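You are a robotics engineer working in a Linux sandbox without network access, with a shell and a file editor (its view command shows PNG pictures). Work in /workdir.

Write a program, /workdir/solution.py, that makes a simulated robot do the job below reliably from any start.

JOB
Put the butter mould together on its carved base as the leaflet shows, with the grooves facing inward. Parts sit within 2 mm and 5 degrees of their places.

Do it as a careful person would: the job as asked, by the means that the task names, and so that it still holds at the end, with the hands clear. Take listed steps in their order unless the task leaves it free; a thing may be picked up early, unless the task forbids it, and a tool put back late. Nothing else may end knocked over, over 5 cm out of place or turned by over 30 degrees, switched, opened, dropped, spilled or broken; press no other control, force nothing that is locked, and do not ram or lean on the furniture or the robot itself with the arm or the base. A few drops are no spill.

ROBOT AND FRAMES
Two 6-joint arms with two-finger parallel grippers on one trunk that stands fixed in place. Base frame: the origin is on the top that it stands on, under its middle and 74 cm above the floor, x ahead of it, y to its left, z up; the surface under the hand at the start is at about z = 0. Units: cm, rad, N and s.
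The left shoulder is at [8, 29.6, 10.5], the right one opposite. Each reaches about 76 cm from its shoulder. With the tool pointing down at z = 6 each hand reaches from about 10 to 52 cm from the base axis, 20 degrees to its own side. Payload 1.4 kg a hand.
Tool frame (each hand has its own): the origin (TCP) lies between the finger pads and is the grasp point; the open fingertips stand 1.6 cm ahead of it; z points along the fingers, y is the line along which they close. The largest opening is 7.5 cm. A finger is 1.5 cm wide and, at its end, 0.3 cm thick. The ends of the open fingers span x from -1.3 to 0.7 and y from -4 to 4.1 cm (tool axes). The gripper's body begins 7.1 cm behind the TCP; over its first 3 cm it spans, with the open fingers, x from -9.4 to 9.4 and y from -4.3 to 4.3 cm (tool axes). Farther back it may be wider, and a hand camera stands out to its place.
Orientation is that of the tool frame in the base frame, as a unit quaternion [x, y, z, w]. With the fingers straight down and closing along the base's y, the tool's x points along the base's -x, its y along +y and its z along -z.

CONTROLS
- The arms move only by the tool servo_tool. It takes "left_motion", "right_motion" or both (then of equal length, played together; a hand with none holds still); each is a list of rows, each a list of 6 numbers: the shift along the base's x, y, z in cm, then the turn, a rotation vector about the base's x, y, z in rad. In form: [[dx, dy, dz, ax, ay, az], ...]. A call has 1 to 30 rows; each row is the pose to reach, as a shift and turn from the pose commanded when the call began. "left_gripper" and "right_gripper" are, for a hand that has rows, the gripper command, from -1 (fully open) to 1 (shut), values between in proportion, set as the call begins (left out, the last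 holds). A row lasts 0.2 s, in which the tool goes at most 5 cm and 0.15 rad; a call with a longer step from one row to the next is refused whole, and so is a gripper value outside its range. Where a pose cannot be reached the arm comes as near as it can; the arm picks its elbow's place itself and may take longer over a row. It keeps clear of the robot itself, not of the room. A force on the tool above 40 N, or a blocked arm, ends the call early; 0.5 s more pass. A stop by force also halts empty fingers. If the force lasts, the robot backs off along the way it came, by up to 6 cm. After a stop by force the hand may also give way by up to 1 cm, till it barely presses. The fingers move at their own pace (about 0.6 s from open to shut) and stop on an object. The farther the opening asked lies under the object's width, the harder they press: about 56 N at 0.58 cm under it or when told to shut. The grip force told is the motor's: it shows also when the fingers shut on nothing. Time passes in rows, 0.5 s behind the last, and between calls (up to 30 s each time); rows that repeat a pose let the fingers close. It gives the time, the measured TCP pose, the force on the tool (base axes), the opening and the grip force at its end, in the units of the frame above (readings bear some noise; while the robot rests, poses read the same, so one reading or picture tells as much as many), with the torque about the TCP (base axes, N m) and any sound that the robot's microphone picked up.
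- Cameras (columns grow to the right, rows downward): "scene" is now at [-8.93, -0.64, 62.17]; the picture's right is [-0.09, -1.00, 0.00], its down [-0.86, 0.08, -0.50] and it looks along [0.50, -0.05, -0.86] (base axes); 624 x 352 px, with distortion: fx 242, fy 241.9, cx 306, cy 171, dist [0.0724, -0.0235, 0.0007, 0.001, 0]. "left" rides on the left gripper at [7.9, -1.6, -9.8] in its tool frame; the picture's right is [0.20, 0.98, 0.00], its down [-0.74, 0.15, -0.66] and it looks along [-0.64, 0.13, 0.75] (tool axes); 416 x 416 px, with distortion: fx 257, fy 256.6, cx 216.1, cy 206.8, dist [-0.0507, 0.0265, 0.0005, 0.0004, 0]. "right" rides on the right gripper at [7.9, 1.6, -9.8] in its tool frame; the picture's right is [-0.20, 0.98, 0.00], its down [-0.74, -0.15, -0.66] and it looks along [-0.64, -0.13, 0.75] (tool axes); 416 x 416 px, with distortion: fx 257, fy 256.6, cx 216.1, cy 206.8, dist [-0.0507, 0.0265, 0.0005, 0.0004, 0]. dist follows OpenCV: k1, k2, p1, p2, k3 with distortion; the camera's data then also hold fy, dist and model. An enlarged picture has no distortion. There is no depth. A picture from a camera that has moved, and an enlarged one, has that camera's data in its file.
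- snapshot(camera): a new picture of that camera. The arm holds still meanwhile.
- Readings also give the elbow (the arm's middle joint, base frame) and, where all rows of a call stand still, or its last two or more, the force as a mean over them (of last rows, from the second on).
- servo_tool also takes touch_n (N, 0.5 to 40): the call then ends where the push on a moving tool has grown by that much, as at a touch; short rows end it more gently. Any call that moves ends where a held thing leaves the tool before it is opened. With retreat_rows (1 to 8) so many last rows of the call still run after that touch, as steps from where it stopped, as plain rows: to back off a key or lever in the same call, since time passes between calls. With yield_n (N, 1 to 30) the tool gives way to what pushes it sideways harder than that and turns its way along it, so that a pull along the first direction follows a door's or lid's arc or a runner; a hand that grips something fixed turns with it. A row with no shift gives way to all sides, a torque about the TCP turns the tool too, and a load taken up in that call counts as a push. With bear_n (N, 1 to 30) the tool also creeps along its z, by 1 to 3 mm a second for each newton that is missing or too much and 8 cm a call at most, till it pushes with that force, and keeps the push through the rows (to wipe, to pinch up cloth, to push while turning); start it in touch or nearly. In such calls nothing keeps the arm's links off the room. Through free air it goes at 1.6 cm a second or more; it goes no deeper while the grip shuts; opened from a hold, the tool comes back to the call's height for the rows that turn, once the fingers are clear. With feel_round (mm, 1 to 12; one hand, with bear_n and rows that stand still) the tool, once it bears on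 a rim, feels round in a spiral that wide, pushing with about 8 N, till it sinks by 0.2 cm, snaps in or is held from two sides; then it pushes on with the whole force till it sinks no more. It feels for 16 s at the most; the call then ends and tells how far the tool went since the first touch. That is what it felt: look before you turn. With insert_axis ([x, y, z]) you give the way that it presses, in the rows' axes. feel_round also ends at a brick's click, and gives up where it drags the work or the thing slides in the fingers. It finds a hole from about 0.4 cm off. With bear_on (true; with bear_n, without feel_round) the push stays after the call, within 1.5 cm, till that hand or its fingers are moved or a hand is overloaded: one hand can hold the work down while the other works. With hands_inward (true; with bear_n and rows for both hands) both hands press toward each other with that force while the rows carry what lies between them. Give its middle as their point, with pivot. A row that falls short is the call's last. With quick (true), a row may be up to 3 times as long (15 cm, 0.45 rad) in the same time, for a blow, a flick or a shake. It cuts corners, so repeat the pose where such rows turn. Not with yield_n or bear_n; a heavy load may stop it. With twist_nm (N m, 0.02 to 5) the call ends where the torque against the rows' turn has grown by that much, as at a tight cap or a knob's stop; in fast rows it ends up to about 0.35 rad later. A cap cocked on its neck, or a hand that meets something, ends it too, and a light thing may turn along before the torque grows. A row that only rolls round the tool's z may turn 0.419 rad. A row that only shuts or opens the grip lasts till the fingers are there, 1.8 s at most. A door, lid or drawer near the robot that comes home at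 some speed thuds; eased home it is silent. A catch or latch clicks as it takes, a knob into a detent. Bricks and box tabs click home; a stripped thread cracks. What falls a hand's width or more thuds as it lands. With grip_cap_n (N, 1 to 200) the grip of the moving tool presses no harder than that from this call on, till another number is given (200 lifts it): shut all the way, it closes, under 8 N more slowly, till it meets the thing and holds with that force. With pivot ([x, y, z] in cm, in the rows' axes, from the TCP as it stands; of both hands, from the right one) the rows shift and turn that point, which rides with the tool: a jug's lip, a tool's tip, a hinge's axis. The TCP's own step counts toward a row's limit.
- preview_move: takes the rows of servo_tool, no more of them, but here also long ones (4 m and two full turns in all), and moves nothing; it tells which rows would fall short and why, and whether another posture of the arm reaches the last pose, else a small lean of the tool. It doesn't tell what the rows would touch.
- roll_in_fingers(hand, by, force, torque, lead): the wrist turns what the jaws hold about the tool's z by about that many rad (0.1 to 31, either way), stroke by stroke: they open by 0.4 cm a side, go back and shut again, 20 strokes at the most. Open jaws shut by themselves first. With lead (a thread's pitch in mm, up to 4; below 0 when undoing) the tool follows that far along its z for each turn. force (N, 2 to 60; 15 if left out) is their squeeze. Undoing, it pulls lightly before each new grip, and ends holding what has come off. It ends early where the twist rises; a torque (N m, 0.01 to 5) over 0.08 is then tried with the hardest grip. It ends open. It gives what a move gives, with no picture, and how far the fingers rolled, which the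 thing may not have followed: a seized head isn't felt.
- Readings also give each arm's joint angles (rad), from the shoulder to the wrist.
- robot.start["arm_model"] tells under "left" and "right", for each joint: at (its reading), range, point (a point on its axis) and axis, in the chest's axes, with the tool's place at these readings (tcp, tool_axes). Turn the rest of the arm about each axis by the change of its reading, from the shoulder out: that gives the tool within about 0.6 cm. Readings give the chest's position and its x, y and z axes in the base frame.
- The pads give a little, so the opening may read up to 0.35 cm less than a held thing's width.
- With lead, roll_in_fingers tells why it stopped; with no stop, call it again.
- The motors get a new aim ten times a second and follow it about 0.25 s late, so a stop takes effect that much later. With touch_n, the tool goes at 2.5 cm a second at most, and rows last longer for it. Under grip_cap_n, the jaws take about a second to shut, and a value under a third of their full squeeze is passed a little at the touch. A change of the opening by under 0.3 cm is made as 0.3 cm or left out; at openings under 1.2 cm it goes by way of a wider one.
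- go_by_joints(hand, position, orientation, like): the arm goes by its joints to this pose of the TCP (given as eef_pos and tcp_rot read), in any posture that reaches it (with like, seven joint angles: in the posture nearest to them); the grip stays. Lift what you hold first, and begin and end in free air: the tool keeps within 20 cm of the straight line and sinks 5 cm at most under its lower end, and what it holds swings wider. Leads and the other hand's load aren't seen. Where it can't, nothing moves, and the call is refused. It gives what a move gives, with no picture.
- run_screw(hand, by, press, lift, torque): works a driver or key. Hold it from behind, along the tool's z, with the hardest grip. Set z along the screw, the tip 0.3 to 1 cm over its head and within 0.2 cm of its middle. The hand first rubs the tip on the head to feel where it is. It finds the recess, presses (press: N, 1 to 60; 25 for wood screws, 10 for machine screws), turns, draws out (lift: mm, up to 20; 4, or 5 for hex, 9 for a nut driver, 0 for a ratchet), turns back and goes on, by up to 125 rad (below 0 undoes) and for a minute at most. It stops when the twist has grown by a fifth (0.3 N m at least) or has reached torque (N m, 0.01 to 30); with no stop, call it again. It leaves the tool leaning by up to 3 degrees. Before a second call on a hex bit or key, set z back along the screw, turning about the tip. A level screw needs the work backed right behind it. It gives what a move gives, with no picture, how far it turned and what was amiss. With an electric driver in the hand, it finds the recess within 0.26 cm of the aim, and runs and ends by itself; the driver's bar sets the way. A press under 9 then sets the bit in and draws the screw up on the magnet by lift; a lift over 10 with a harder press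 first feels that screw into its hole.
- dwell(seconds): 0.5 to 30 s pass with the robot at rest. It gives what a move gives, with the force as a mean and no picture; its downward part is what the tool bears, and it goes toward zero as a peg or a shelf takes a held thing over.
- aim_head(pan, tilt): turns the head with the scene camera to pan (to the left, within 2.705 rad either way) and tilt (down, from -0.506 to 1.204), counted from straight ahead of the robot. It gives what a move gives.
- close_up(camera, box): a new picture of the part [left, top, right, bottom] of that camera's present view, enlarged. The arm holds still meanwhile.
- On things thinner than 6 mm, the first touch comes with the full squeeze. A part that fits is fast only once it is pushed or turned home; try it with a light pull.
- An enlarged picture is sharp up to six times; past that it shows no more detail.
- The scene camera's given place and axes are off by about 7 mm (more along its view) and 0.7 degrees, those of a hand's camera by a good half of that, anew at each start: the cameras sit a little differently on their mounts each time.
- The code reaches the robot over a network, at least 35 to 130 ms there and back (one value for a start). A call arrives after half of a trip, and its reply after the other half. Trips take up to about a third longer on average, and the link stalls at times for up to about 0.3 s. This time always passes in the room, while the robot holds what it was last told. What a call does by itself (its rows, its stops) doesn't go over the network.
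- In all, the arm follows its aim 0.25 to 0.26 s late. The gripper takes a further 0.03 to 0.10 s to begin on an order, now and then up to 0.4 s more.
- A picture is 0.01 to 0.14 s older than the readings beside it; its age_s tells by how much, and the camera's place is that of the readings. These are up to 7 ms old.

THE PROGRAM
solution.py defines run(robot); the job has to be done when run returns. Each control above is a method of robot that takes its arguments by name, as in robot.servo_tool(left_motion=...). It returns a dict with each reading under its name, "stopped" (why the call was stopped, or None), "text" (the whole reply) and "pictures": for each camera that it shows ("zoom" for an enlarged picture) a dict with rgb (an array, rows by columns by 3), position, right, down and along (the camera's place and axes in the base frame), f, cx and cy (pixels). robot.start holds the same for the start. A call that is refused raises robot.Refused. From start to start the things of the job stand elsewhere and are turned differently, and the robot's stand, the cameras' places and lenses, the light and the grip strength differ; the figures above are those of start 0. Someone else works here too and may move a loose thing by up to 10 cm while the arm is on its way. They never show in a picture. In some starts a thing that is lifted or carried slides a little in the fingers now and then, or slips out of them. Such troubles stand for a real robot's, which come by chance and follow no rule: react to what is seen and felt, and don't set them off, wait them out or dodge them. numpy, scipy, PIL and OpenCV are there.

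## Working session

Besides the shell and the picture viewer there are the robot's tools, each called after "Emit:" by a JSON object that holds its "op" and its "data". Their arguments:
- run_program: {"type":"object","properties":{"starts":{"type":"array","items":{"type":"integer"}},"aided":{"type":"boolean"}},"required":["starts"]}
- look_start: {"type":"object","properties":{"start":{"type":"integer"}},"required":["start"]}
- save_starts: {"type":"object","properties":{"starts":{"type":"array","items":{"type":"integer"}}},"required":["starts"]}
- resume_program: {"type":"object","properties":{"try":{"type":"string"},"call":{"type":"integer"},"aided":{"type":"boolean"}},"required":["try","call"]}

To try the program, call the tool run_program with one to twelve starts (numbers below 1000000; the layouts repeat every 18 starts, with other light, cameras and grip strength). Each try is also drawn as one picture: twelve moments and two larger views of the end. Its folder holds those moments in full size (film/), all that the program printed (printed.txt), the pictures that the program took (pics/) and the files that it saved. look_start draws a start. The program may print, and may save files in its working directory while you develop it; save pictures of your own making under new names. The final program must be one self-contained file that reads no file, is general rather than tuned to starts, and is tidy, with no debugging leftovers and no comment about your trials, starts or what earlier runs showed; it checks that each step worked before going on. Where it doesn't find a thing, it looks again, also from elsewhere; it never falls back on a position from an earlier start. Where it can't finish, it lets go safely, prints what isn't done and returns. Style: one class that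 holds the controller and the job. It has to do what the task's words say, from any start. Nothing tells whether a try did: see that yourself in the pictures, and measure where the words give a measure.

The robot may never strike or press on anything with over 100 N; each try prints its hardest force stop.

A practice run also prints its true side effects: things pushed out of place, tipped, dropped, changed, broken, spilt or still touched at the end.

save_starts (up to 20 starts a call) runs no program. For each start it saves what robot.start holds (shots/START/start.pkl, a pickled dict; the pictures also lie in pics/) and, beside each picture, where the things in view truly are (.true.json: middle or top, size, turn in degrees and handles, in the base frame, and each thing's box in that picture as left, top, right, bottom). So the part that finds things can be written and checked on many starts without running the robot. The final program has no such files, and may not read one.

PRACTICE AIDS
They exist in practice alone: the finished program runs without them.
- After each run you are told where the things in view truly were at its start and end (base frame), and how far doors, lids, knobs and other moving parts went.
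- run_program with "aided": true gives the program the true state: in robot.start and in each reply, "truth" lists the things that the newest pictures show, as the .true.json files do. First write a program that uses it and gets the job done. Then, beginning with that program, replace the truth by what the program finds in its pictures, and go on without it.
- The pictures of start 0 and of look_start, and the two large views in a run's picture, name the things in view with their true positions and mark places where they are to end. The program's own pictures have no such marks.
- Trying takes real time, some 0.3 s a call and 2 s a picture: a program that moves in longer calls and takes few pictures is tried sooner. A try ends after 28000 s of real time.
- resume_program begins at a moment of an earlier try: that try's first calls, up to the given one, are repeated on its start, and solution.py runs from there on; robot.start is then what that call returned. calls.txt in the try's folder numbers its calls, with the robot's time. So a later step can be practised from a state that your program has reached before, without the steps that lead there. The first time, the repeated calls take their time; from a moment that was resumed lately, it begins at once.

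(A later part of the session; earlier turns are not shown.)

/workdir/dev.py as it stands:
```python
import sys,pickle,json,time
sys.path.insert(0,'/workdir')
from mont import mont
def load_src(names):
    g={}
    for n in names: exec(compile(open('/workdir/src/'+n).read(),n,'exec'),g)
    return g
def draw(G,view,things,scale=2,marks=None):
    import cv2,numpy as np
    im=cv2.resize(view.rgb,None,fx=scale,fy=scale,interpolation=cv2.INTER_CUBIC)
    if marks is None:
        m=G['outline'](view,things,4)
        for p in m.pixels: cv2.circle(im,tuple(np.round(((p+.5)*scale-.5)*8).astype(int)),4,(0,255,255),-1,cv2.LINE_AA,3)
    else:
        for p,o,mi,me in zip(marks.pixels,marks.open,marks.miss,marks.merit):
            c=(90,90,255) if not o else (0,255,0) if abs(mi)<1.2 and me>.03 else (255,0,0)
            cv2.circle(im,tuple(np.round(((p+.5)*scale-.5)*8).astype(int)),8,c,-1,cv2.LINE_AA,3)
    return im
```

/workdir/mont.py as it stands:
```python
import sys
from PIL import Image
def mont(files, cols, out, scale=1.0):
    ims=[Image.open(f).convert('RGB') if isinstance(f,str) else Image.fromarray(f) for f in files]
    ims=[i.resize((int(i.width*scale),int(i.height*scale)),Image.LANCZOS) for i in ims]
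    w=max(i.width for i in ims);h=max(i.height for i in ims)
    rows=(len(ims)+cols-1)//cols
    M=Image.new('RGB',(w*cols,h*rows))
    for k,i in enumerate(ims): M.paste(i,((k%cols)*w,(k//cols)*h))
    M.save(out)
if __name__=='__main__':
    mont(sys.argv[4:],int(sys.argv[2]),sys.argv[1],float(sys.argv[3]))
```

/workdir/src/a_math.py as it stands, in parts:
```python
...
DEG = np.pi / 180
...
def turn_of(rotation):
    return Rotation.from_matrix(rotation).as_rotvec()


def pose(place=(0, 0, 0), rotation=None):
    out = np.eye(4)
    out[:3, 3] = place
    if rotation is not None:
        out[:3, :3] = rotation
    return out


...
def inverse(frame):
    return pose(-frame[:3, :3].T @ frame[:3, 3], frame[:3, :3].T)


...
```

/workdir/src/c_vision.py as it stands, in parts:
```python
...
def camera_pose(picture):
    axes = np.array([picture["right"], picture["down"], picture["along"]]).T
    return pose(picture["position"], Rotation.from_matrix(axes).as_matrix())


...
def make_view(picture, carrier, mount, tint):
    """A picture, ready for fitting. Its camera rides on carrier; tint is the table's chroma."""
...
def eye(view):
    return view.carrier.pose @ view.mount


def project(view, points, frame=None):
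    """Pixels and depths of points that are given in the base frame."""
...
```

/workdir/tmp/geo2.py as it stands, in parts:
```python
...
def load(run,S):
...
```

```bash
cd /workdir && cat tmp/geo.py tmp/arm.py tmp/fing.py; ls shots/0 shots/0/pics; cat shots/0/pics/000_scene.true.json | head -80; python3 -c "
import pickle
s=pickle.load(open('shots/0/start.pkl','rb'))
print({k:(v if k not in ('pictures','text','arm_model') else type(v)) for k,v in s.items()})
print(s['pictures']['scene'].keys())
print(s['text'])
"
```

```text
import sys; sys.path.insert(0,'/workdir')
from dev import *
G=load_src(['a_math.py','b_shapes.py','c_vision.py']); globals().update(G)
np.set_printoptions(precision=3,suppress=True,linewidth=170)
P=dict(bl=9.8,bw=6.4,bh=2.2,sx=8.1,sy0=2.9,sy1=4.5,sf=1.4, sl=8.,st=.7,sh=6.2,shx=6.8,shz=5.8,g0=5.3,g1=6.3,gy=.2, et=.4,ew=3.45,eh=5.4, tw=.55,tl=4.85,th=2.6,tz=1.6,ty=4.5, pl=5.3,pw=2.9,ph=1.2,b0=0.1,s0=0.1,e0=0.1,t0=0.1,p0=0.1)
def shapes(P):
    p=Record(**P)
    return dict(
 base=shape([(-p.bl,p.bl,-p.bw,p.bw,p.b0,p.sf),(-p.bl,p.bl,-p.sy0,p.sy0,p.b0,p.bh)]+mirrored([(-p.bl,p.bl,p.sy1,p.bw,p.b0,p.bh)],[1])+mirrored([(p.sx,p.bl,-p.bw,p.bw,p.b0,p.bh)],[0])),
 side=shape([(-p.sl,p.sl,-p.st,p.gy,p.s0,p.shz),(-p.shx,p.shx,-p.st,p.gy,p.s0,p.sh),(-p.g0,p.g0,-p.st,p.st,p.s0,p.sh)]+mirrored([(p.g1,p.shx,-p.st,p.st,p.s0,p.sh),(p.g1,p.sl,-p.st,p.st,p.s0,p.shz)],[0])),
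 board=shape([(-p.et,p.et,-p.ew,p.ew,p.e0,p.eh)]),
 tie=shape([(-p.tw,p.tw,-p.tl,p.tl,p.tz,p.th)]+mirrored([(-p.tw,p.tw,p.ty,p.tl,p.t0,p.th)],[1])),
 plunger=shape([(-p.pl,p.pl,-p.pw,p.pw,p.p0,p.ph)],[(1.2,1.2,2),(.9,2,5.6),(1.5,5.6,8.4)]))
def truth_things(truth,S):
    return [Record(kind=o['name'].split()[-1],shape=S[o['name'].split()[-1]],pose=flat_pose(*o['centre'][:2],0,o['yaw']*DEG)) for o in truth if o['name'].split()[-1] in S]
def coarse(view,things,reach=45):
    m=silhouette(view,things).astype('f4')
    s=np.where(view.grey,0,view.wood*2-1).astype('f4')
    s=cv2.copyMakeBorder(s,reach,reach,reach,reach,cv2.BORDER_CONSTANT,value=0)
    c=cv2.matchTemplate(s,m,cv2.TM_CCORR); _,_,_,l=cv2.minMaxLoc(c)
    d=(np.array(l)-reach)/view.focal
    ys,xs=np.nonzero(m); c0=np.array([xs.mean(),ys.mean()])
    a,b=sight_lines(view,[c0,c0+np.array(l)-reach]); a/=norm(a); b/=norm(b)
    e=eye(view); e=nudge(e,np.r_[0,0,0,np.cross(b,a)]); view.carrier.pose=e@inverse(view.mount)
if __name__=='__main__':
    S=shapes(P)
    L=pickle.load(open('runs/005_start13/log.pkl','rb'))
    things=truth_things(L[0][2]['truth'],S)
    ims=[]
    for e in L:
        r=e[2]
        if 'right_eef_pos' in r: last=r
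        if e[0]=='snapshot':
            pic=r['pictures']['right']
            T=pose(last['right_eef_pos'],Rotation.from_quat(last['right_tcp_rot']).as_matrix())
            hand=Record(pose=T.copy()); M=inverse(T)@camera_pose(pic)
            v=make_view(pic,hand,M,(0,.3))
            t=time.time()
            coarse(v,things)
            res=fit([v],things,[hand],[link(hand,None,T,[1,1,1,.08,.08,.08])],(16,10,6,3,2))
            g=gap(hand.pose,T)
            print(np.array(last['right_joint angles'])[[0,1,3,4,5,6]],g[:3],g[3:]/DEG,[round(support(res,x)[1],2) for x in things if support(res,x)[0]>20],round(time.time()-t,2))
            ims.append(draw(G,v,things,1.3,res.found[0]))
    print(M)
    mont(ims[:14:3]+ims[15::4],3,'tmp/a.png')
import sys; sys.path.insert(0,'/workdir')
from dev import *
G=load_src(['a_math.py']); globals().update(G)
from exp_lib import ik,fkq,Rz,rv
np.set_printoptions(precision=2,suppress=True,linewidth=170)
D=pickle.load(open(sys.argv[1],'rb'))
def chain(q):
    B=np.array([6,-30.,10.5]); R=Rz(q[0]); fp=q[1]+q[2]-np.pi/2; pit=fp+q[3]
    p2=B+R@[2,0,0]; p3=p2+R@rv([0,q[1],0])@[0,0,26.4]; p4=p3+R@rv([0,fp,0])@[24.5,0,6]; p5=p4+R@rv([0,pit,0])@[7.4,0,0]
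    R4=R@rv([0,pit,0]); R5=R4@Rz(np.pi/2-q[4])
    return np.array([B,p2,p3,p4,p5,p5]),np.array([Z,R[:,1],R[:,1],R[:,1],-R4[:,2],R5[:,0]])
def feats(q,T,which):
    P,A=chain(q); tcp=T[:3,3]
    J=np.r_[np.cross(A,tcp-P).T,A.T]
    cols=[];sd=[];nm=[]
    for i in range(6): cols.append(J[:,i]); sd.append(.03); nm.append(f'o{i}')
    for i in range(3): cols.append(np.r_[T[:3,i],0,0,0]); sd.append(.3); nm.append(f'mt{i}')
    for i in range(3): cols.append(np.r_[0,0,0,T[:3,i]]); sd.append(.007); nm.append(f'mr{i}')
    ms=[(1.5,(P[1]+P[2])/2,2),(1.0,(P[2]+P[3])/2,3),(.45,(P[3]+P[4])/2,4),(.4,P[4]+2*T[:3,2],5),(.7,P[4]+7*T[:3,2]+T[:3,0],6)]
    tau=np.array([sum(np.cross(c-P[i],-Z*m*9.81)@A[i] for m,c,k in ms if i<k)/100 for i in range(6)])
    if 'g' in which:
        for i in (1,2,3,4): cols.append(J[:,i]*tau[i]); sd.append(.02); nm.append(f'g{i}')
    if 'b' in which:
        for i in range(6): cols.append(np.r_[np.eye(3)[i],0,0,0] if i<3 else np.r_[np.cross(np.eye(3)[i-3],tcp-P[0]),np.eye(3)[i-3]]); sd.append(.3 if i<3 else .01); nm.append(f'b{i}')
    if 's' in which:
        for i in range(6): cols.append(J[:,i]*q[i]); sd.append(.01); nm.append(f's{i}')
    return np.array(cols).T,np.array(sd),nm,J,tau
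W=np.r_[[1/.05]*3,[1/.002]*3]
for which in ('','g','b','gb','gs','gbs'):
    F=[];Yv=[]
    for q,read,true,cam in D:
        f,sd,nm,J,tau=feats(q,read,which); F.append(f*W[:,None]); Yv.append(gap(true,read)*W)
    A=np.concatenate(F); y=np.concatenate(Yv)
    x=np.linalg.solve(A.T@A+np.diag(1/sd**2),A.T@y)
    r=(y-A@x).reshape(-1,6)/W
    print(which,'rms',r[:,:3].std(0),r[:,3:].std(0)/DEG,' '.join(f'{n}={v if n[:2] in("mt","b0","b1","b2") else v/DEG:.2f}' for n,v in zip(nm,x)))
    if which=='g':
        prev=None
        for (q,read,true,cam),e in zip(D,r):
            _,_,_,J,tau=feats(q,read,'')
            print(np.linalg.solve(J,e)/DEG,e[:3],np.sign(q-prev) if prev is not None else '',tau); prev=q
exec(open('/workdir/tmp/geo.py').read().split("if __name__")[0])
ims=[]
for s in range(18):
    st=pickle.load(open(f'shots/{s}/start.pkl','rb'))
    for h in('right','left'):
        pic=st['pictures'][h]
        T=pose(st[h+'_eef_pos'],Rotation.from_quat(st[h+'_tcp_rot']).as_matrix())
        M=inverse(T)@camera_pose(pic)
        if s<6: print(s,h,M[:3,3],turn_of(M[:3,:3])/DEG,pic['f'],pic['cx'],pic['cy'],pic['dist'][:2])
        v=make_view(pic,Record(pose=np.eye(4)),M,(0,.3))
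        if h=='right' and s<12:
            im=cv2.resize((255*(v.rgb/255)**.6).astype('u1'),None,fx=2,fy=2,interpolation=cv2.INTER_CUBIC)
            for sg in(1,-1):
                for p in[(.5,3.75,1.6),(-.9,3.75,1.6),(.5,4.05,1.6),(.5,3.75,-2),(.5,4.8,-2),(-3,3.75,-2)]:
                    px=project(v,np.array(p)*[1,sg,1])[0]*2
                    cv2.circle(im,tuple(px.astype(int)),2,(255,0,0),-1)
            ims.append(im[270:560,180:780])
mont(ims,3,'tmp/a.png')
shots/0:
pics
start.pkl

shots/0/pics:
000_left.json
000_left.png
000_left.true.json
000_right.json
000_right.png
000_right.true.json
000_scene.json
000_scene.png
000_scene.true.json
{"time_s": 0.0, "things": [{"name": "carved mould base", "centre": [33.6, -8.9, 1.1], "size": [19.6, 12.8, 2.2], "yaw": -9.0, "tilt": 0, "foot_top_z": [0.0, 2.2], "box": [300, 125, 346, 185]}, {"name": "grooved mould side", "centre": [12.6, -14.0, 3.1], "size": [16.0, 1.4, 6.2], "yaw": -41.0, "tilt": 0, "foot_top_z": [0.0, 6.2], "box": [334, 186, 375, 248]}, {"name": "mould end board", "centre": [23.5, -25.0, 2.7], "size": [0.8, 6.9, 5.4], "yaw": -60.0, "tilt": 0, "foot_top_z": [0.0, 5.4], "box": [374, 160, 400, 190]}, {"name": "brass tie", "centre": [50.4, -23.1, 1.3], "size": [1.1, 9.7, 2.6], "yaw": 14.0, "tilt": 0, "foot_top_z": [0.0, 2.6], "box": [344, 101, 374, 116]}, {"name": "grooved mould side", "centre": [12.3, 7.9, 3.1], "size": [16.0, 1.4, 6.2], "yaw": -15.0, "tilt": 0, "foot_top_z": [0.0, 6.2], "box": [253, 191, 279, 263]}, {"name": "mould end board", "centre": [27.3, -29.7, 2.7], "size": [0.8, 6.9, 5.4], "yaw": -10.0, "tilt": 0, "foot_top_z": [0.0, 5.4], "box": [385, 155, 416, 169]}, {"name": "brass tie", "centre": [63.9, -19.1, 1.3], "size": [1.1, 9.7, 2.6], "yaw": 180.0, "tilt": 0, "foot_top_z": [0.0, 2.6], "box":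 [327, 77, 355, 87]}, {"name": "butter plunger", "centre": [25.7, 12.9, 4.2], "size": [10.6, 5.8, 8.4], "yaw": -161.0, "tilt": 0, "foot_top_z": [0.0, 8.4], "box": [234, 165, 266, 204]}, {"name": "butter mould leaflet", "centre": [55.2, 11.3, 13.3], "size": [42.0, 19.3, 26.5], "yaw": -43.0, "tilt": 0, "foot_top_z": [0.0, 26.5], "box": [179, -13, 316, 163]}, {"name": "coarse salt crock", "centre": [14.1, 52.3, 6.0], "size": [11.0, 11.0, 12.0], "yaw": -30.0, "tilt": 0, "foot_top_z": [0.0, 12.0], "box": [4, 203, 106, 265]}]}{'stopped': None, 'text': <class 'str'>, 'time': 0.0, 'left_eef_pos': [29.98, 24.26, 11.47], 'left_tcp_rot': [0.0, 1.0, -0.003, -0.005], 'left_force': [0.2, 0.6, -0.1], 'left_moment': [-0.02, -0.04, -0.02], 'left_gripper_width': 7.49, 'left_finger_force': 0.1, 'left_joint angles': [0.195, 0.077, 0.0, 1.789, 1.286, 1.564, 0.195], 'left_elbow': [9.89, 29.19, 36.8], 'right_eef_pos': [39.72, -29.68, 11.87], 'right_tcp_rot': [0.001, 1.0, 0.002, -0.017], 'right_force': [0.4, -0.2, -0.4], 'right_moment': [0.02, -0.01, 0.0], 'right_gripper_width': 7.49, 'right_finger_force': 0.2, 'right_joint angles': [0.005, 0.463, 0.0, 1.285, 1.429, 1.566, 0.007], 'right_elbow': [19.81, -29.9, 34.1], 'chest position': [0.02, -0.01, 10.5], 'chest axes': [[1.0, 0.0, 0.0], [0.0, 1.0, 0.0], [0.0, 0.0, 1.0]], 'head pan, tilt': [-0.091, 1.044], 'pictures': <class 'dict'>, 'arm_model': <class 'dict'>}
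dict_keys(['position', 'right', 'down', 'along', 'f', 'cx', 'cy', 'fy', 'dist', 'model', 'age_s', 'rgb'])
time: 0.0
left_eef_pos: [29.98, 24.26, 11.47]
left_tcp_rot: [0.0, 1.0, -0.003, -0.005]
left_force: [0.2, 0.6, -0.1]
left_moment: [-0.02, -0.04, -0.02]
left_gripper_width: 7.49
left_finger_force: 0.1
left_joint angles: [0.195, 0.077, 0.0, 1.789, 1.286, 1.564, 0.195]
left_elbow: [9.89, 29.19, 36.8]
right_eef_pos: [39.72, -29.68, 11.87]
right_tcp_rot: [0.001, 1.0, 0.002, -0.017]
right_force: [0.4, -0.2, -0.4]
right_moment: [0.02, -0.01, 0.0]
right_gripper_width: 7.49
right_finger_force: 0.2
right_joint angles: [0.005, 0.463, 0.0, 1.285, 1.429, 1.566, 0.007]
right_elbow: [19.81, -29.9, 34.1]
chest position: [0.02, -0.01, 10.5]
chest axes: [[1.0, 0.0, 0.0], [0.0, 1.0, 0.0], [0.0, 0.0, 1.0]]
head pan, tilt: [-0.091, 1.044]
```

View /workdir/start0/pics/000_scene.png

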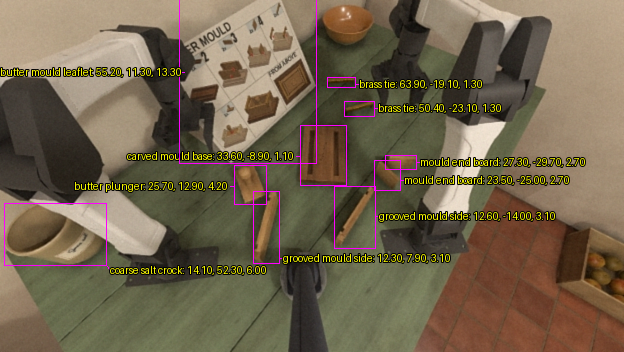

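```bash
cd /workdir && cat > tmp/lay.py <<'E'
import json,glob,pickle
import numpy as np
L={}
for s in range(18):
    seen={}
    for c in ('scene','left','right'):
        for o in json.load(open(f'shots/{s}/pics/000_{c}.true.json'))['things']:
            seen[(o['name'],tuple(o['centre']))]=o
    L[s]=list(seen.values())
    st=pickle.load(open(f'shots/{s}/start.pkl','rb'))
    print(s,'L',st['left_eef_pos'],'R',st['right_eef_pos'],st['head pan, tilt'],np.round(st['pictures']['scene']['position'],1))
    print('    ',' '.join(f"{o['name'].split()[-1]}({o['centre'][0]},{o['centre'][1]},{o['yaw']:.0f})" for o in sorted(L[s],key=lambda o:o['name'].split()[-1])))
pickle.dump(L,open('tmp/layouts.pkl','wb'))
E
python3 tmp/lay.py; python3 mont.py tmp/a.png 3 1 $(for s in 0 1 2 3 4 5 6 7 8; do echo shots/$s/pics/000_scene.png; done);  python3 mont.py tmp/b.png 3 1 $(for s in 9 10 11 12 13 14 15 16 17; do echo shots/$s/pics/000_scene.png; done)
```

```text
0 L [29.98, 24.26, 11.47] R [39.72, -29.68, 11.87] [-0.091, 1.044] [-8.9 -0.6 62.2]
     base(33.6,-8.9,-9) board(23.5,-25.0,-60) board(27.3,-29.7,-10) crock(14.1,52.3,-30) leaflet(55.2,11.3,-43) plunger(25.7,12.9,-161) side(12.6,-14.0,-41) side(12.3,7.9,-15) tie(50.4,-23.1,14) tie(63.9,-19.1,180)
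1 L [39.9, 29.69, 12.25] R [30.48, -29.78, 12.52] [0.538, 0.822] [-8.7  4.4 63.9]
     base(30.2,32.6,-49) board(26.6,12.2,-170) board(25.1,-3.6,-137) bowl(23.5,-43.3,135) leaflet(63.4,-0.9,-136) plunger(61.2,24.0,-140) side(53.7,39.7,-130) side(58.8,35.3,-148) tie(31.6,1.7,-13) tie(44.7,9.4,162)
2 L [38.72, 22.08, 12.54] R [39.77, -29.66, 11.79] [-0.325, 0.993] [-8.9 -2.4 62.5]
     base(34.4,-16.7,44) board(37.2,-31.5,-31) board(42.3,-41.9,-52) crock(14.1,45.3,-30) leaflet(59.2,-4.2,-46) plunger(20.7,15.5,58) side(8.8,-10.9,-6) side(17.7,-6.7,-36) tie(48.8,-28.9,62) tie(57.0,-41.2,164)
3 L [30.6, 29.72, 12.6] R [19.8, -62.56, 11.74] [-0.382, 0.988] [-9.  -2.8 62.6]
     base(36.5,-16.7,-141) board(46.2,-36.6,-75) board(56.3,-30.2,-45) crock(21.2,45.3,-30) leaflet(57.4,1.1,-51) plunger(28.3,12.6,46) side(17.8,-9.7,-30) side(24.0,1.0,-26) tie(74.4,-30.3,-99) tie(64.4,-35.8,-140)
4 L [30.66, 29.72, 17.91] R [39.68, -29.72, 11.84] [-0.51, 0.972] [-9.4 -3.7 62.7]
     base(30.3,-27.0,49) board(43.8,-31.7,-50) board(50.1,-40.1,-37) crock(21.2,45.3,-30) leaflet(53.7,13.2,-45) plunger(42.3,-0.3,149) side(15.1,-4.8,-61) side(20.9,2.8,-31) tie(40.7,-13.2,177) tie(65.6,-28.2,-84)
5 L [30.57, 29.67, 12.78] R [39.78, -29.74, 12.75] [-0.106, 0.993] [-8.6 -0.8 62.5]
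     base(42.4,-12.8,-20) board(51.2,-31.3,-72) board(57.8,-36.3,-56) crock(21.2,45.3,-30) leaflet(62.0,3.6,-45) plunger(38.9,21.7,83) side(13.2,-16.9,-70) side(25.7,7.0,-38) tie(68.9,-29.4,23) tie(28.8,-21.5,35)
6 L [30.67, 29.66, 17.88] R [39.87, -29.69, 12.22] [-0.117, 1.096] [-9.3 -0.8 61.8]
     base(25.4,-9.6,-140) board(35.4,-31.5,-53) board(35.3,-38.9,-22) crock(10.6,48.8,-30) leaflet(51.6,8.1,-44) plunger(21.6,23.5,-43) side(3.7,-14.1,-36) side(10.7,4.5,-73) tie(46.8,-22.2,16) tie(16.2,-24.6,110)
7 L [39.66, 29.71, 11.36] R [38.78, -22.05, 12.18] [0.531, 0.962] [-9.   4.1 62.2]
     base(44.6,20.7,-28) board(18.7,23.8,-144) board(25.8,2.9,-113) bowl(23.5,-36.3,135) leaflet(60.0,0.9,-137) plunger(30.3,37.6,122) side(51.3,50.1,-113) side(63.1,32.1,-161) tie(37.3,3.5,-164) tie(31.2,10.2,-33)
8 L [30.54, 29.71, 12.6] R [39.71, -29.69, 11.85] [-0.433, 1.063] [-9.7 -2.9 62. ]
     base(46.7,-16.8,33) board(30.4,-31.6,-69) board(47.8,-40.2,-41) crock(21.2,45.3,-30) leaflet(61.9,1.6,-43) plunger(27.3,12.1,89) side(18.5,-17.1,-35) side(19.3,-4.8,-82) tie(27.8,-15.8,9) tie(54.7,-47.1,84)
9 L [30.6, 29.71, 17.83] R [39.69, -29.65, 11.89] [-0.077, 1.066] [-9.1 -0.5 62. ]
     base(36.8,-3.8,146) board(32.3,-30.7,-30) board(40.6,-33.6,-5) crock(14.1,52.3,-30) leaflet(49.9,14.5,-46) plunger(21.6,11.3,-127) side(10.4,2.0,-51) side(13.3,5.8,-45) tie(56.2,-33.2,77) tie(24.0,-10.2,-172)
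10 L [29.51, 24.37, 14.67] R [39.74, -29.72, 11.85] [-0.145, 1.031] [-8.9 -1.  62.3]
     base(31.8,-18.2,-116) board(48.6,-21.0,-77) board(41.5,-30.1,-4) crock(14.1,52.3,-30) leaflet(53.2,11.2,-46) plunger(21.9,15.8,86) side(12.1,-10.0,-76) side(14.6,2.4,-29) tie(45.5,-8.0,-149) tie(56.5,-15.4,174)
11 L [38.81, 22.03, 10.72] R [39.72, -29.69, 11.85] [-0.12, 1.07] [-9.1 -0.8 62. ]
     base(39.1,-14.5,-78) board(44.6,-30.6,-71) board(56.0,-30.3,-7) crock(21.2,45.3,-30) leaflet(62.6,-1.8,-51) plunger(29.5,3.7,135) side(14.1,-4.1,-37) side(20.3,-2.5,-50) tie(44.3,-40.3,-125) tie(65.7,-36.7,-114)
12 L [39.48, 29.71, 11.76] R [30.34, -29.72, 12.58] [0.548, 0.829] [-8.8  4.4 63.9]
     base(43.6,18.6,121) board(35.3,6.5,-172) board(28.7,11.5,-132) bowl(23.5,-43.3,135) leaflet(61.5,-3.4,-136) plunger(64.1,24.8,-177) side(43.6,40.6,-118) side(59.8,33.7,-136) tie(34.8,-4.4,69) tie(19.4,14.9,-33)
13 L [30.48, 29.69, 13.12] R [39.64, -29.67, 12.38] [-0.435, 1.011] [-9.4 -3.1 62.4]
     base(36.3,-24.2,-176) board(49.2,-33.6,-33) board(58.6,-35.2,-30) crock(21.2,45.3,-30) leaflet(59.5,6.0,-46) plunger(25.6,10.7,-34) side(12.3,-15.1,-43) side(21.9,1.0,-38) tie(57.1,-19.1,-22) tie(37.6,-2.7,46)
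14 L [30.53, 29.67, 13.45] R [39.47, -29.66, 12.1] [0.005, 1.066] [-9.1  0.  62. ]
     base(41.4,-13.8,-150) board(37.1,-34.8,-65) board(54.9,-36.6,-69) crock(21.2,45.3,-30) leaflet(60.7,4.7,-46) plunger(31.2,3.4,-108) side(16.5,-9.5,-34) side(20.4,-1.4,-45) tie(56.2,-21.5,-38) tie(67.2,-28.6,66)
15 L [30.6, 29.68, 12.41] R [39.76, -29.58, 11.73] [0.117, 0.965] [-8.4  0.9 62.8]
     base(37.8,-15.7,150) board(50.6,-28.9,-84) board(39.9,-37.6,-72) crock(21.2,45.3,-30) leaflet(56.7,6.8,-41) plunger(31.9,5.5,-25) side(13.4,-7.4,-35) side(19.7,1.8,-36) tie(71.2,-26.7,63) tie(60.6,-34.8,-139)
16 L [39.79, 29.66, 12.23] R [30.6, -29.54, 12.37] [0.592, 0.974] [-9.7  4.2 62.7]
     base(41.6,10.4,-88) board(19.6,10.4,-155) board(29.6,-0.6,-145) bowl(23.5,-43.3,135) leaflet(60.2,-5.8,-135) plunger(59.7,21.2,157) side(42.8,45.0,-134) side(56.9,35.2,-123) tie(24.1,27.5,-93) tie(12.9,-0.7,158)
17 L [30.61, 29.77, 12.57] R [39.69, -29.7, 11.81] [-0.405, 0.958] [-8.9 -3.  62.8]
     base(43.1,-11.7,33) board(42.8,-32.9,-39) board(60.5,-36.1,-56) crock(21.2,45.3,-30) leaflet(63.7,2.2,-44) plunger(26.2,-26.2,96) side(15.3,-14.1,-31) side(30.3,10.9,-22) tie(55.3,-17.7,159) tie(73.6,-30.9,68)
```

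View /workdir/tmp/a.png

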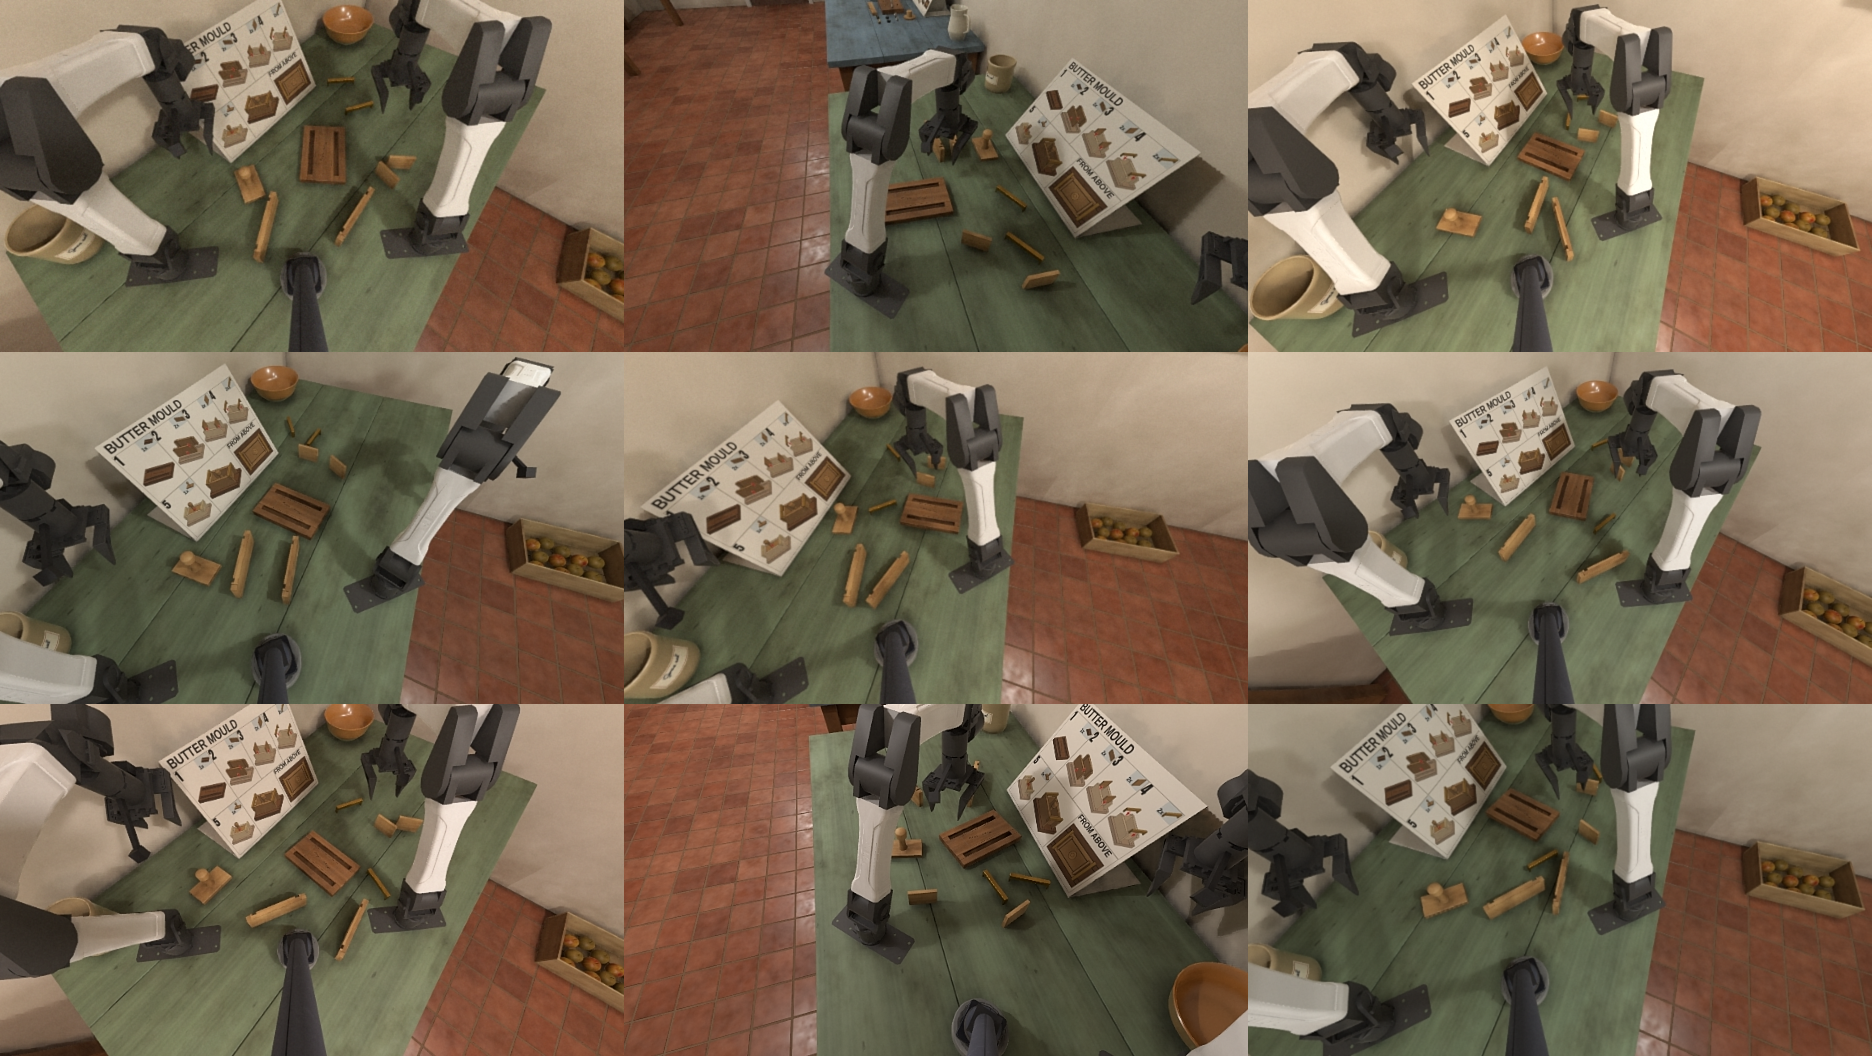

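View /workdir/tmp/b.png

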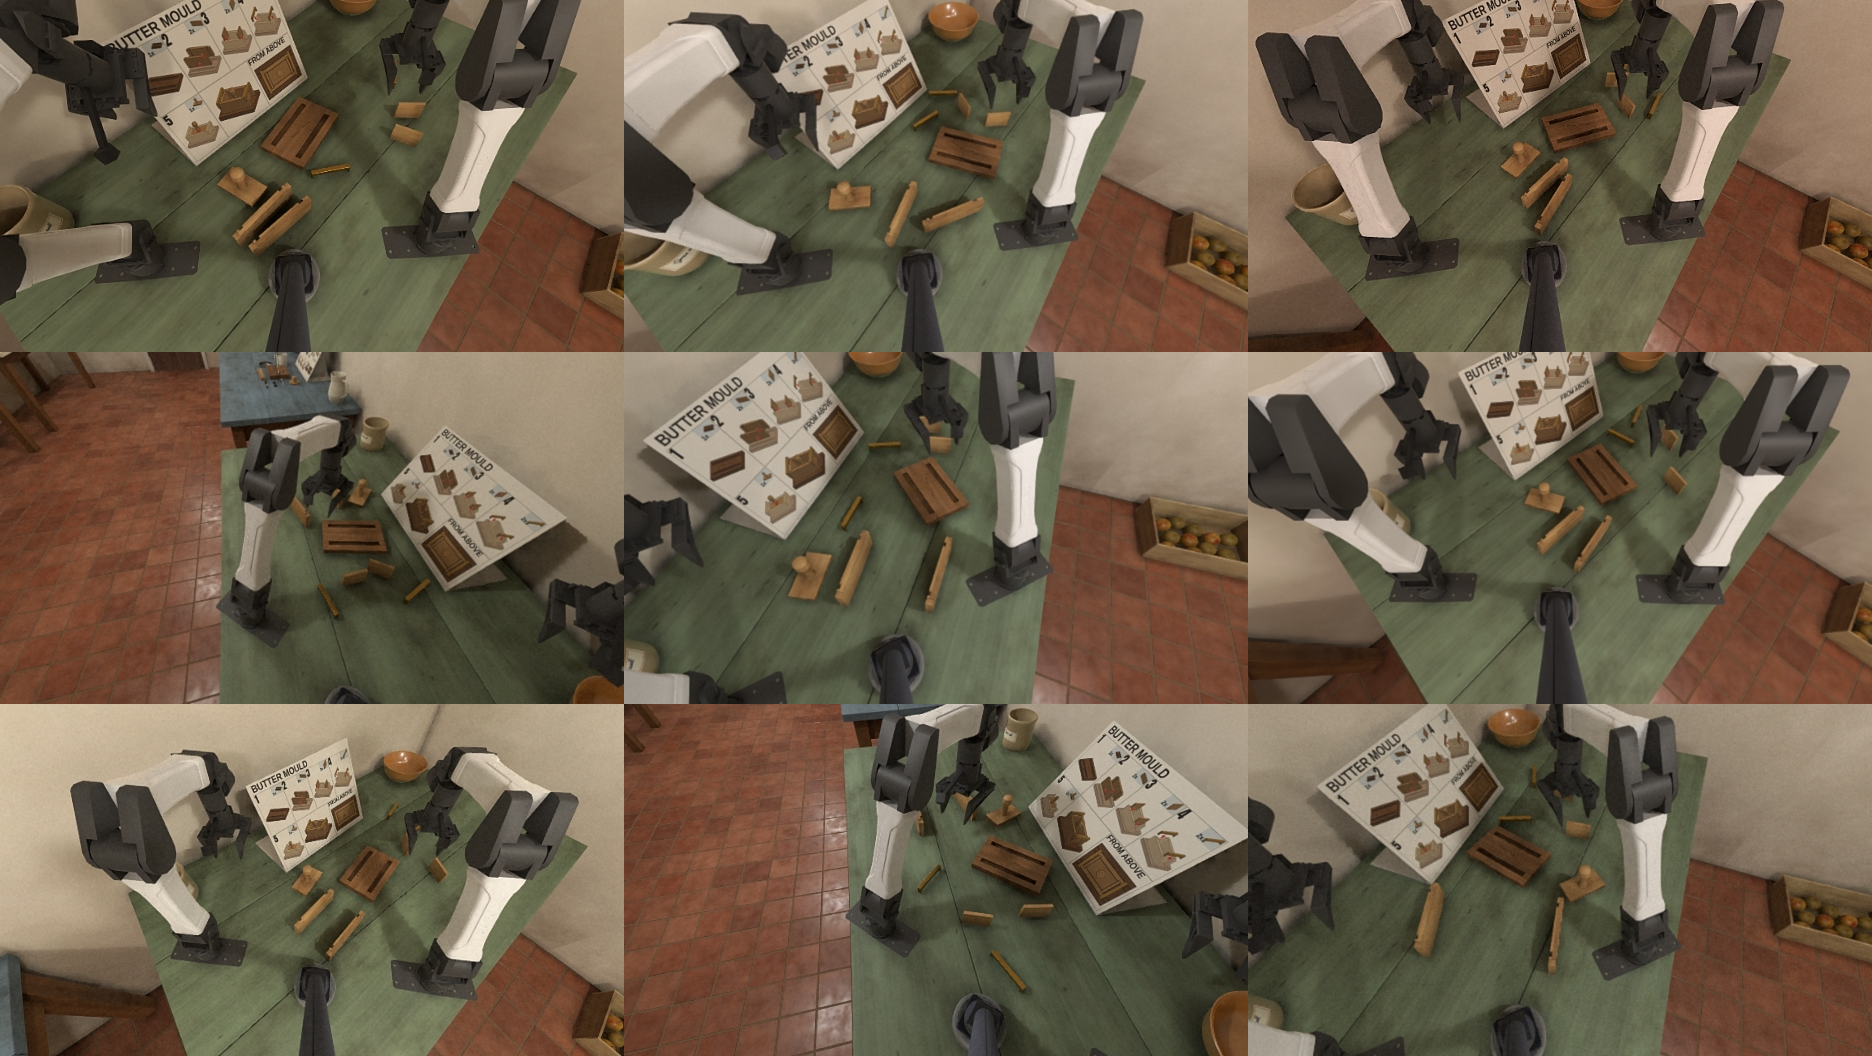

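```bash
cd /workdir && python3 tmp/arm.py tmp/hands13.pkl | grep rms; cat > tmp/f2.py <<'E'
import pickle,cv2,numpy as np,sys
sys.path.insert(0,'/workdir')
from mont import mont
ims=[]
for s,h in((3,'right'),(13,'right'),(1,'left'),(6,'right')):
    st=pickle.load(open(f'shots/{s}/start.pkl','rb'))
    im=st['pictures'][h]['rgb']
    im=(255*(im/255)**.55).astype('u1')[100:416]
    ims.append(cv2.resize(im,None,fx=2,fy=2,interpolation=cv2.INTER_CUBIC))
mont(ims,2,'tmp/a.png')
E
python3 tmp/f2.py
```

```text
 rms [0.2  0.34 0.28] [0.52 0.43 0.25] o0=1.93 o1=-1.48 o2=2.18 o3=-3.46 o4=1.62 o5=1.36 mt0=-0.54 mt1=0.13 mt2=0.66 mr0=0.46 mr1=-0.30 mr2=-0.03
g rms [0.18 0.32 0.19] [0.67 0.39 0.25] o0=1.92 o1=-2.64 o2=-2.15 o3=-3.19 o4=1.61 o5=1.36 mt0=-0.55 mt1=0.11 mt2=0.71 mr0=0.50 mr1=-0.26 mr2=-0.06 g1=0.15 g2=0.83 g3=-1.25 g4=0.95
b rms [0.1  0.05 0.06] [0.19 0.16 0.15] o0=0.14 o1=0.64 o2=-0.52 o3=-2.46 o4=0.87 o5=-0.19 mt0=-0.51 mt1=0.02 mt2=0.82 mr0=0.08 mr1=-0.20 mr2=-0.02 b0=-1.27 b1=0.34 b2=-0.29 b3=-0.29 b4=-1.09 b5=0.02
gb rms [0.09 0.05 0.06] [0.16 0.15 0.16] o0=0.13 o1=0.37 o2=-0.91 o3=-2.50 o4=1.01 o5=-0.22 mt0=-0.49 mt1=0.03 mt2=0.95 mr0=0.04 mr1=-0.21 mr2=-0.02 g1=0.04 g2=0.08 g3=0.40 g4=0.71 b0=-1.28 b1=0.39 b2=-0.17 b3=-0.14 b4=-1.10 b5=0.01
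gs rms [0.2  0.24 0.17] [0.61 0.36 0.31] o0=1.58 o1=-7.00 o2=0.16 o3=-0.55 o4=-0.23 o5=1.42 mt0=-0.49 mt1=0.04 mt2=0.90 mr0=0.53 mr1=-0.15 mr2=-0.06 g1=0.95 g2=0.14 g3=-2.09 g4=3.10 s0=0.64 s1=-5.77 s2=0.53 s3=-1.74 s4=1.18 s5=-0.10
gbs rms [0.09 0.05 0.05] [0.16 0.14 0.15] o0=0.21 o1=0.16 o2=-1.77 o3=-1.90 o4=1.09 o5=-0.17 mt0=-0.49 mt1=0.03 mt2=0.97 mr0=0.05 mr1=-0.20 mr2=-0.01 g1=0.09 g2=0.05 g3=0.28 g4=0.67 b0=-1.29 b1=0.34 b2=-0.36 b3=-0.14 b4=-1.13 b5=0.02 s0=-0.07 s1=-0.18 s2=0.27 s3=-0.07 s4=-0.06 s5=-0.03
```

View /workdir/tmp/a.png

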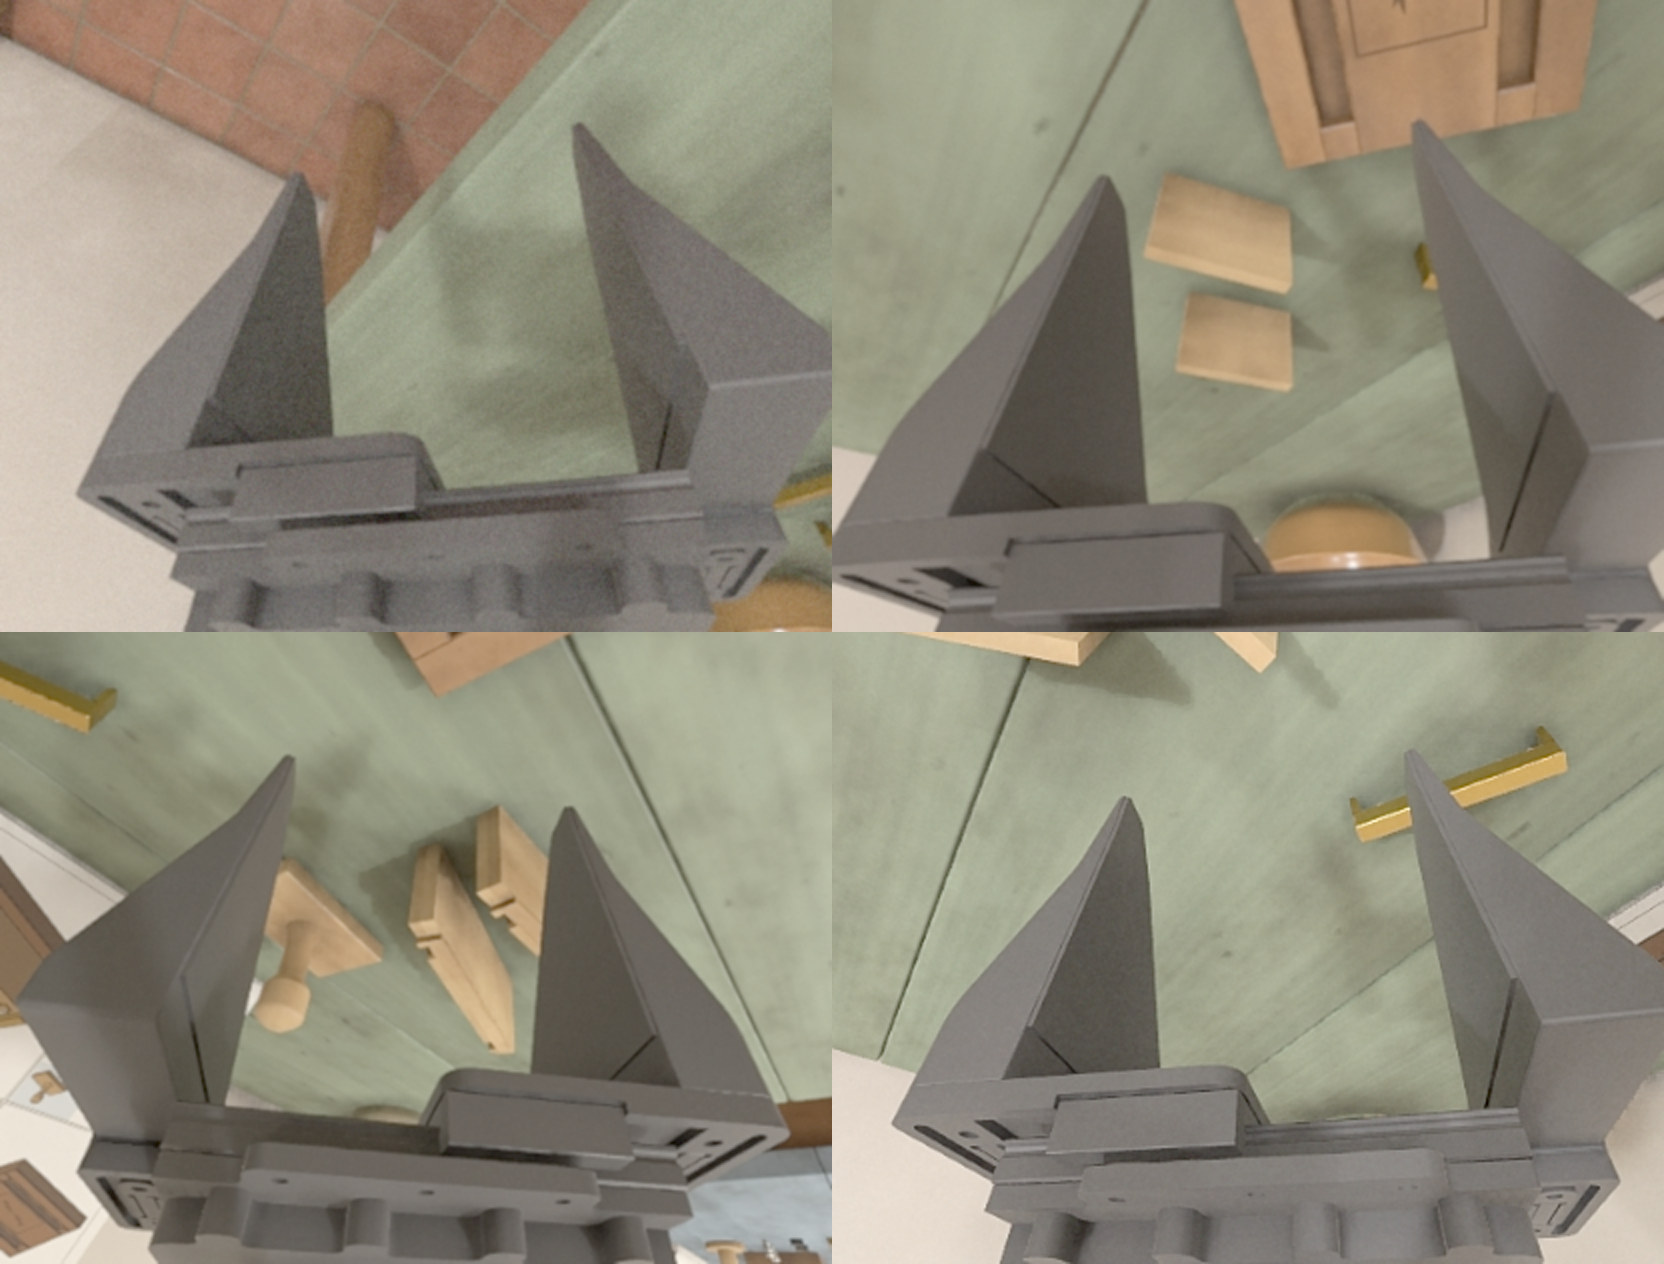

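```bash
cd /workdir && cat > tmp/fing2.py <<'E'
exec(open('/workdir/tmp/geo.py').read().split("if __name__")[0])
from scipy.optimize import least_squares
V=[]
for s in range(18):
    st=pickle.load(open(f'shots/{s}/start.pkl','rb'))
    for h in('right','left'):
        pic=st['pictures'][h]
        T=pose(st[h+'_eef_pos'],Rotation.from_quat(st[h+'_tcp_rot']).as_matrix())
        M=inverse(T)@camera_pose(pic)
        if h=='right': print(s,h,M[:3,3],turn_of(M[:3,:3])/DEG,pic['f'],pic['cx'],pic['cy'],pic['dist'][:2],st[h+'_gripper_width'])
        v=make_view(pic,Record(pose=np.eye(4)),M,(0,.3)); v.h=h;v.s=s;v.w=st[h+'_gripper_width']
        V.append(v)
# zoom on the tips
ims=[]
for v in V[:16]:
    for sg in(1,-1):
        px=project(v,np.array([0,3.85*sg,.8]))[0].astype(int)
        im=v.rgb[px[1]-30:px[1]+30,px[0]-30:px[0]+30]
        if v.s in(0,1,5,6): ims.append(cv2.resize((255*(im/255)**.55).astype('u1'),None,fx=6,fy=6,interpolation=cv2.INTER_CUBIC))
mont(ims,4,'tmp/a.png')
E
python3 tmp/fing2.py
```

```text
0 right [  7.938   1.495 -10.   ] [-29.511 -36.061  96.84 ] 257.0 216.1 206.8 [-0.051  0.026] 7.49
1 right [ 7.973  1.762 -9.984] [-29.521 -36.066  96.908] 257.0 216.1 206.8 [-0.051  0.026] 7.5
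2 right [ 7.991  1.74  -9.959] [-29.588 -36.121  96.881] 257.0 216.1 206.8 [-0.051  0.026] 7.5
3 right [ 7.811  1.735 -9.932] [-29.592 -36.211  96.762] 257.0 216.1 206.8 [-0.051  0.026] 7.5
4 right [ 7.94   1.709 -9.932] [-29.453 -36.186  96.695] 257.0 216.1 206.8 [-0.051  0.026] 7.49
5 right [  8.009   1.646 -10.01 ] [-29.383 -36.169  96.862] 257.0 216.1 206.8 [-0.051  0.026] 7.5
6 right [ 7.785  1.755 -9.989] [-29.533 -36.272  96.796] 257.0 216.1 206.8 [-0.051  0.026] 7.49
7 right [ 7.719  1.655 -9.961] [-29.496 -36.297  96.875] 257.0 216.1 206.8 [-0.051  0.026] 7.5
8 right [ 7.946  1.555 -9.931] [-29.451 -36.181  96.79 ] 257.0 216.1 206.8 [-0.051  0.026] 7.5
9 right [ 7.924  1.751 -9.971] [-29.32  -36.191  96.823] 257.0 216.1 206.8 [-0.051  0.026] 7.5
10 right [ 7.968  1.569 -9.907] [-29.595 -36.235  96.882] 257.0 216.1 206.8 [-0.051  0.026] 7.49
11 right [ 7.985  1.605 -9.913] [-29.496 -36.143  96.684] 257.0 216.1 206.8 [-0.051  0.026] 7.5
12 right [ 8.001  1.566 -9.988] [-29.396 -36.349  96.698] 257.0 216.1 206.8 [-0.051  0.026] 7.49
13 right [ 7.837  1.455 -9.969] [-29.543 -36.127  96.809] 257.0 216.1 206.8 [-0.051  0.026] 7.5
14 right [ 7.727  1.711 -9.965] [-29.512 -36.227  96.902] 257.0 216.1 206.8 [-0.051  0.026] 7.51
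15 right [ 7.987  1.635 -9.946] [-29.513 -36.091  96.764] 257.0 216.1 206.8 [-0.051  0.026] 7.5
16 right [  8.009   1.51  -10.008] [-29.492 -36.21   96.694] 257.0 216.1 206.8 [-0.051  0.026] 7.5
17 right [ 7.711  1.7   -9.978] [-29.332 -36.188  96.784] 257.0 216.1 206.8 [-0.051  0.026] 7.5
```

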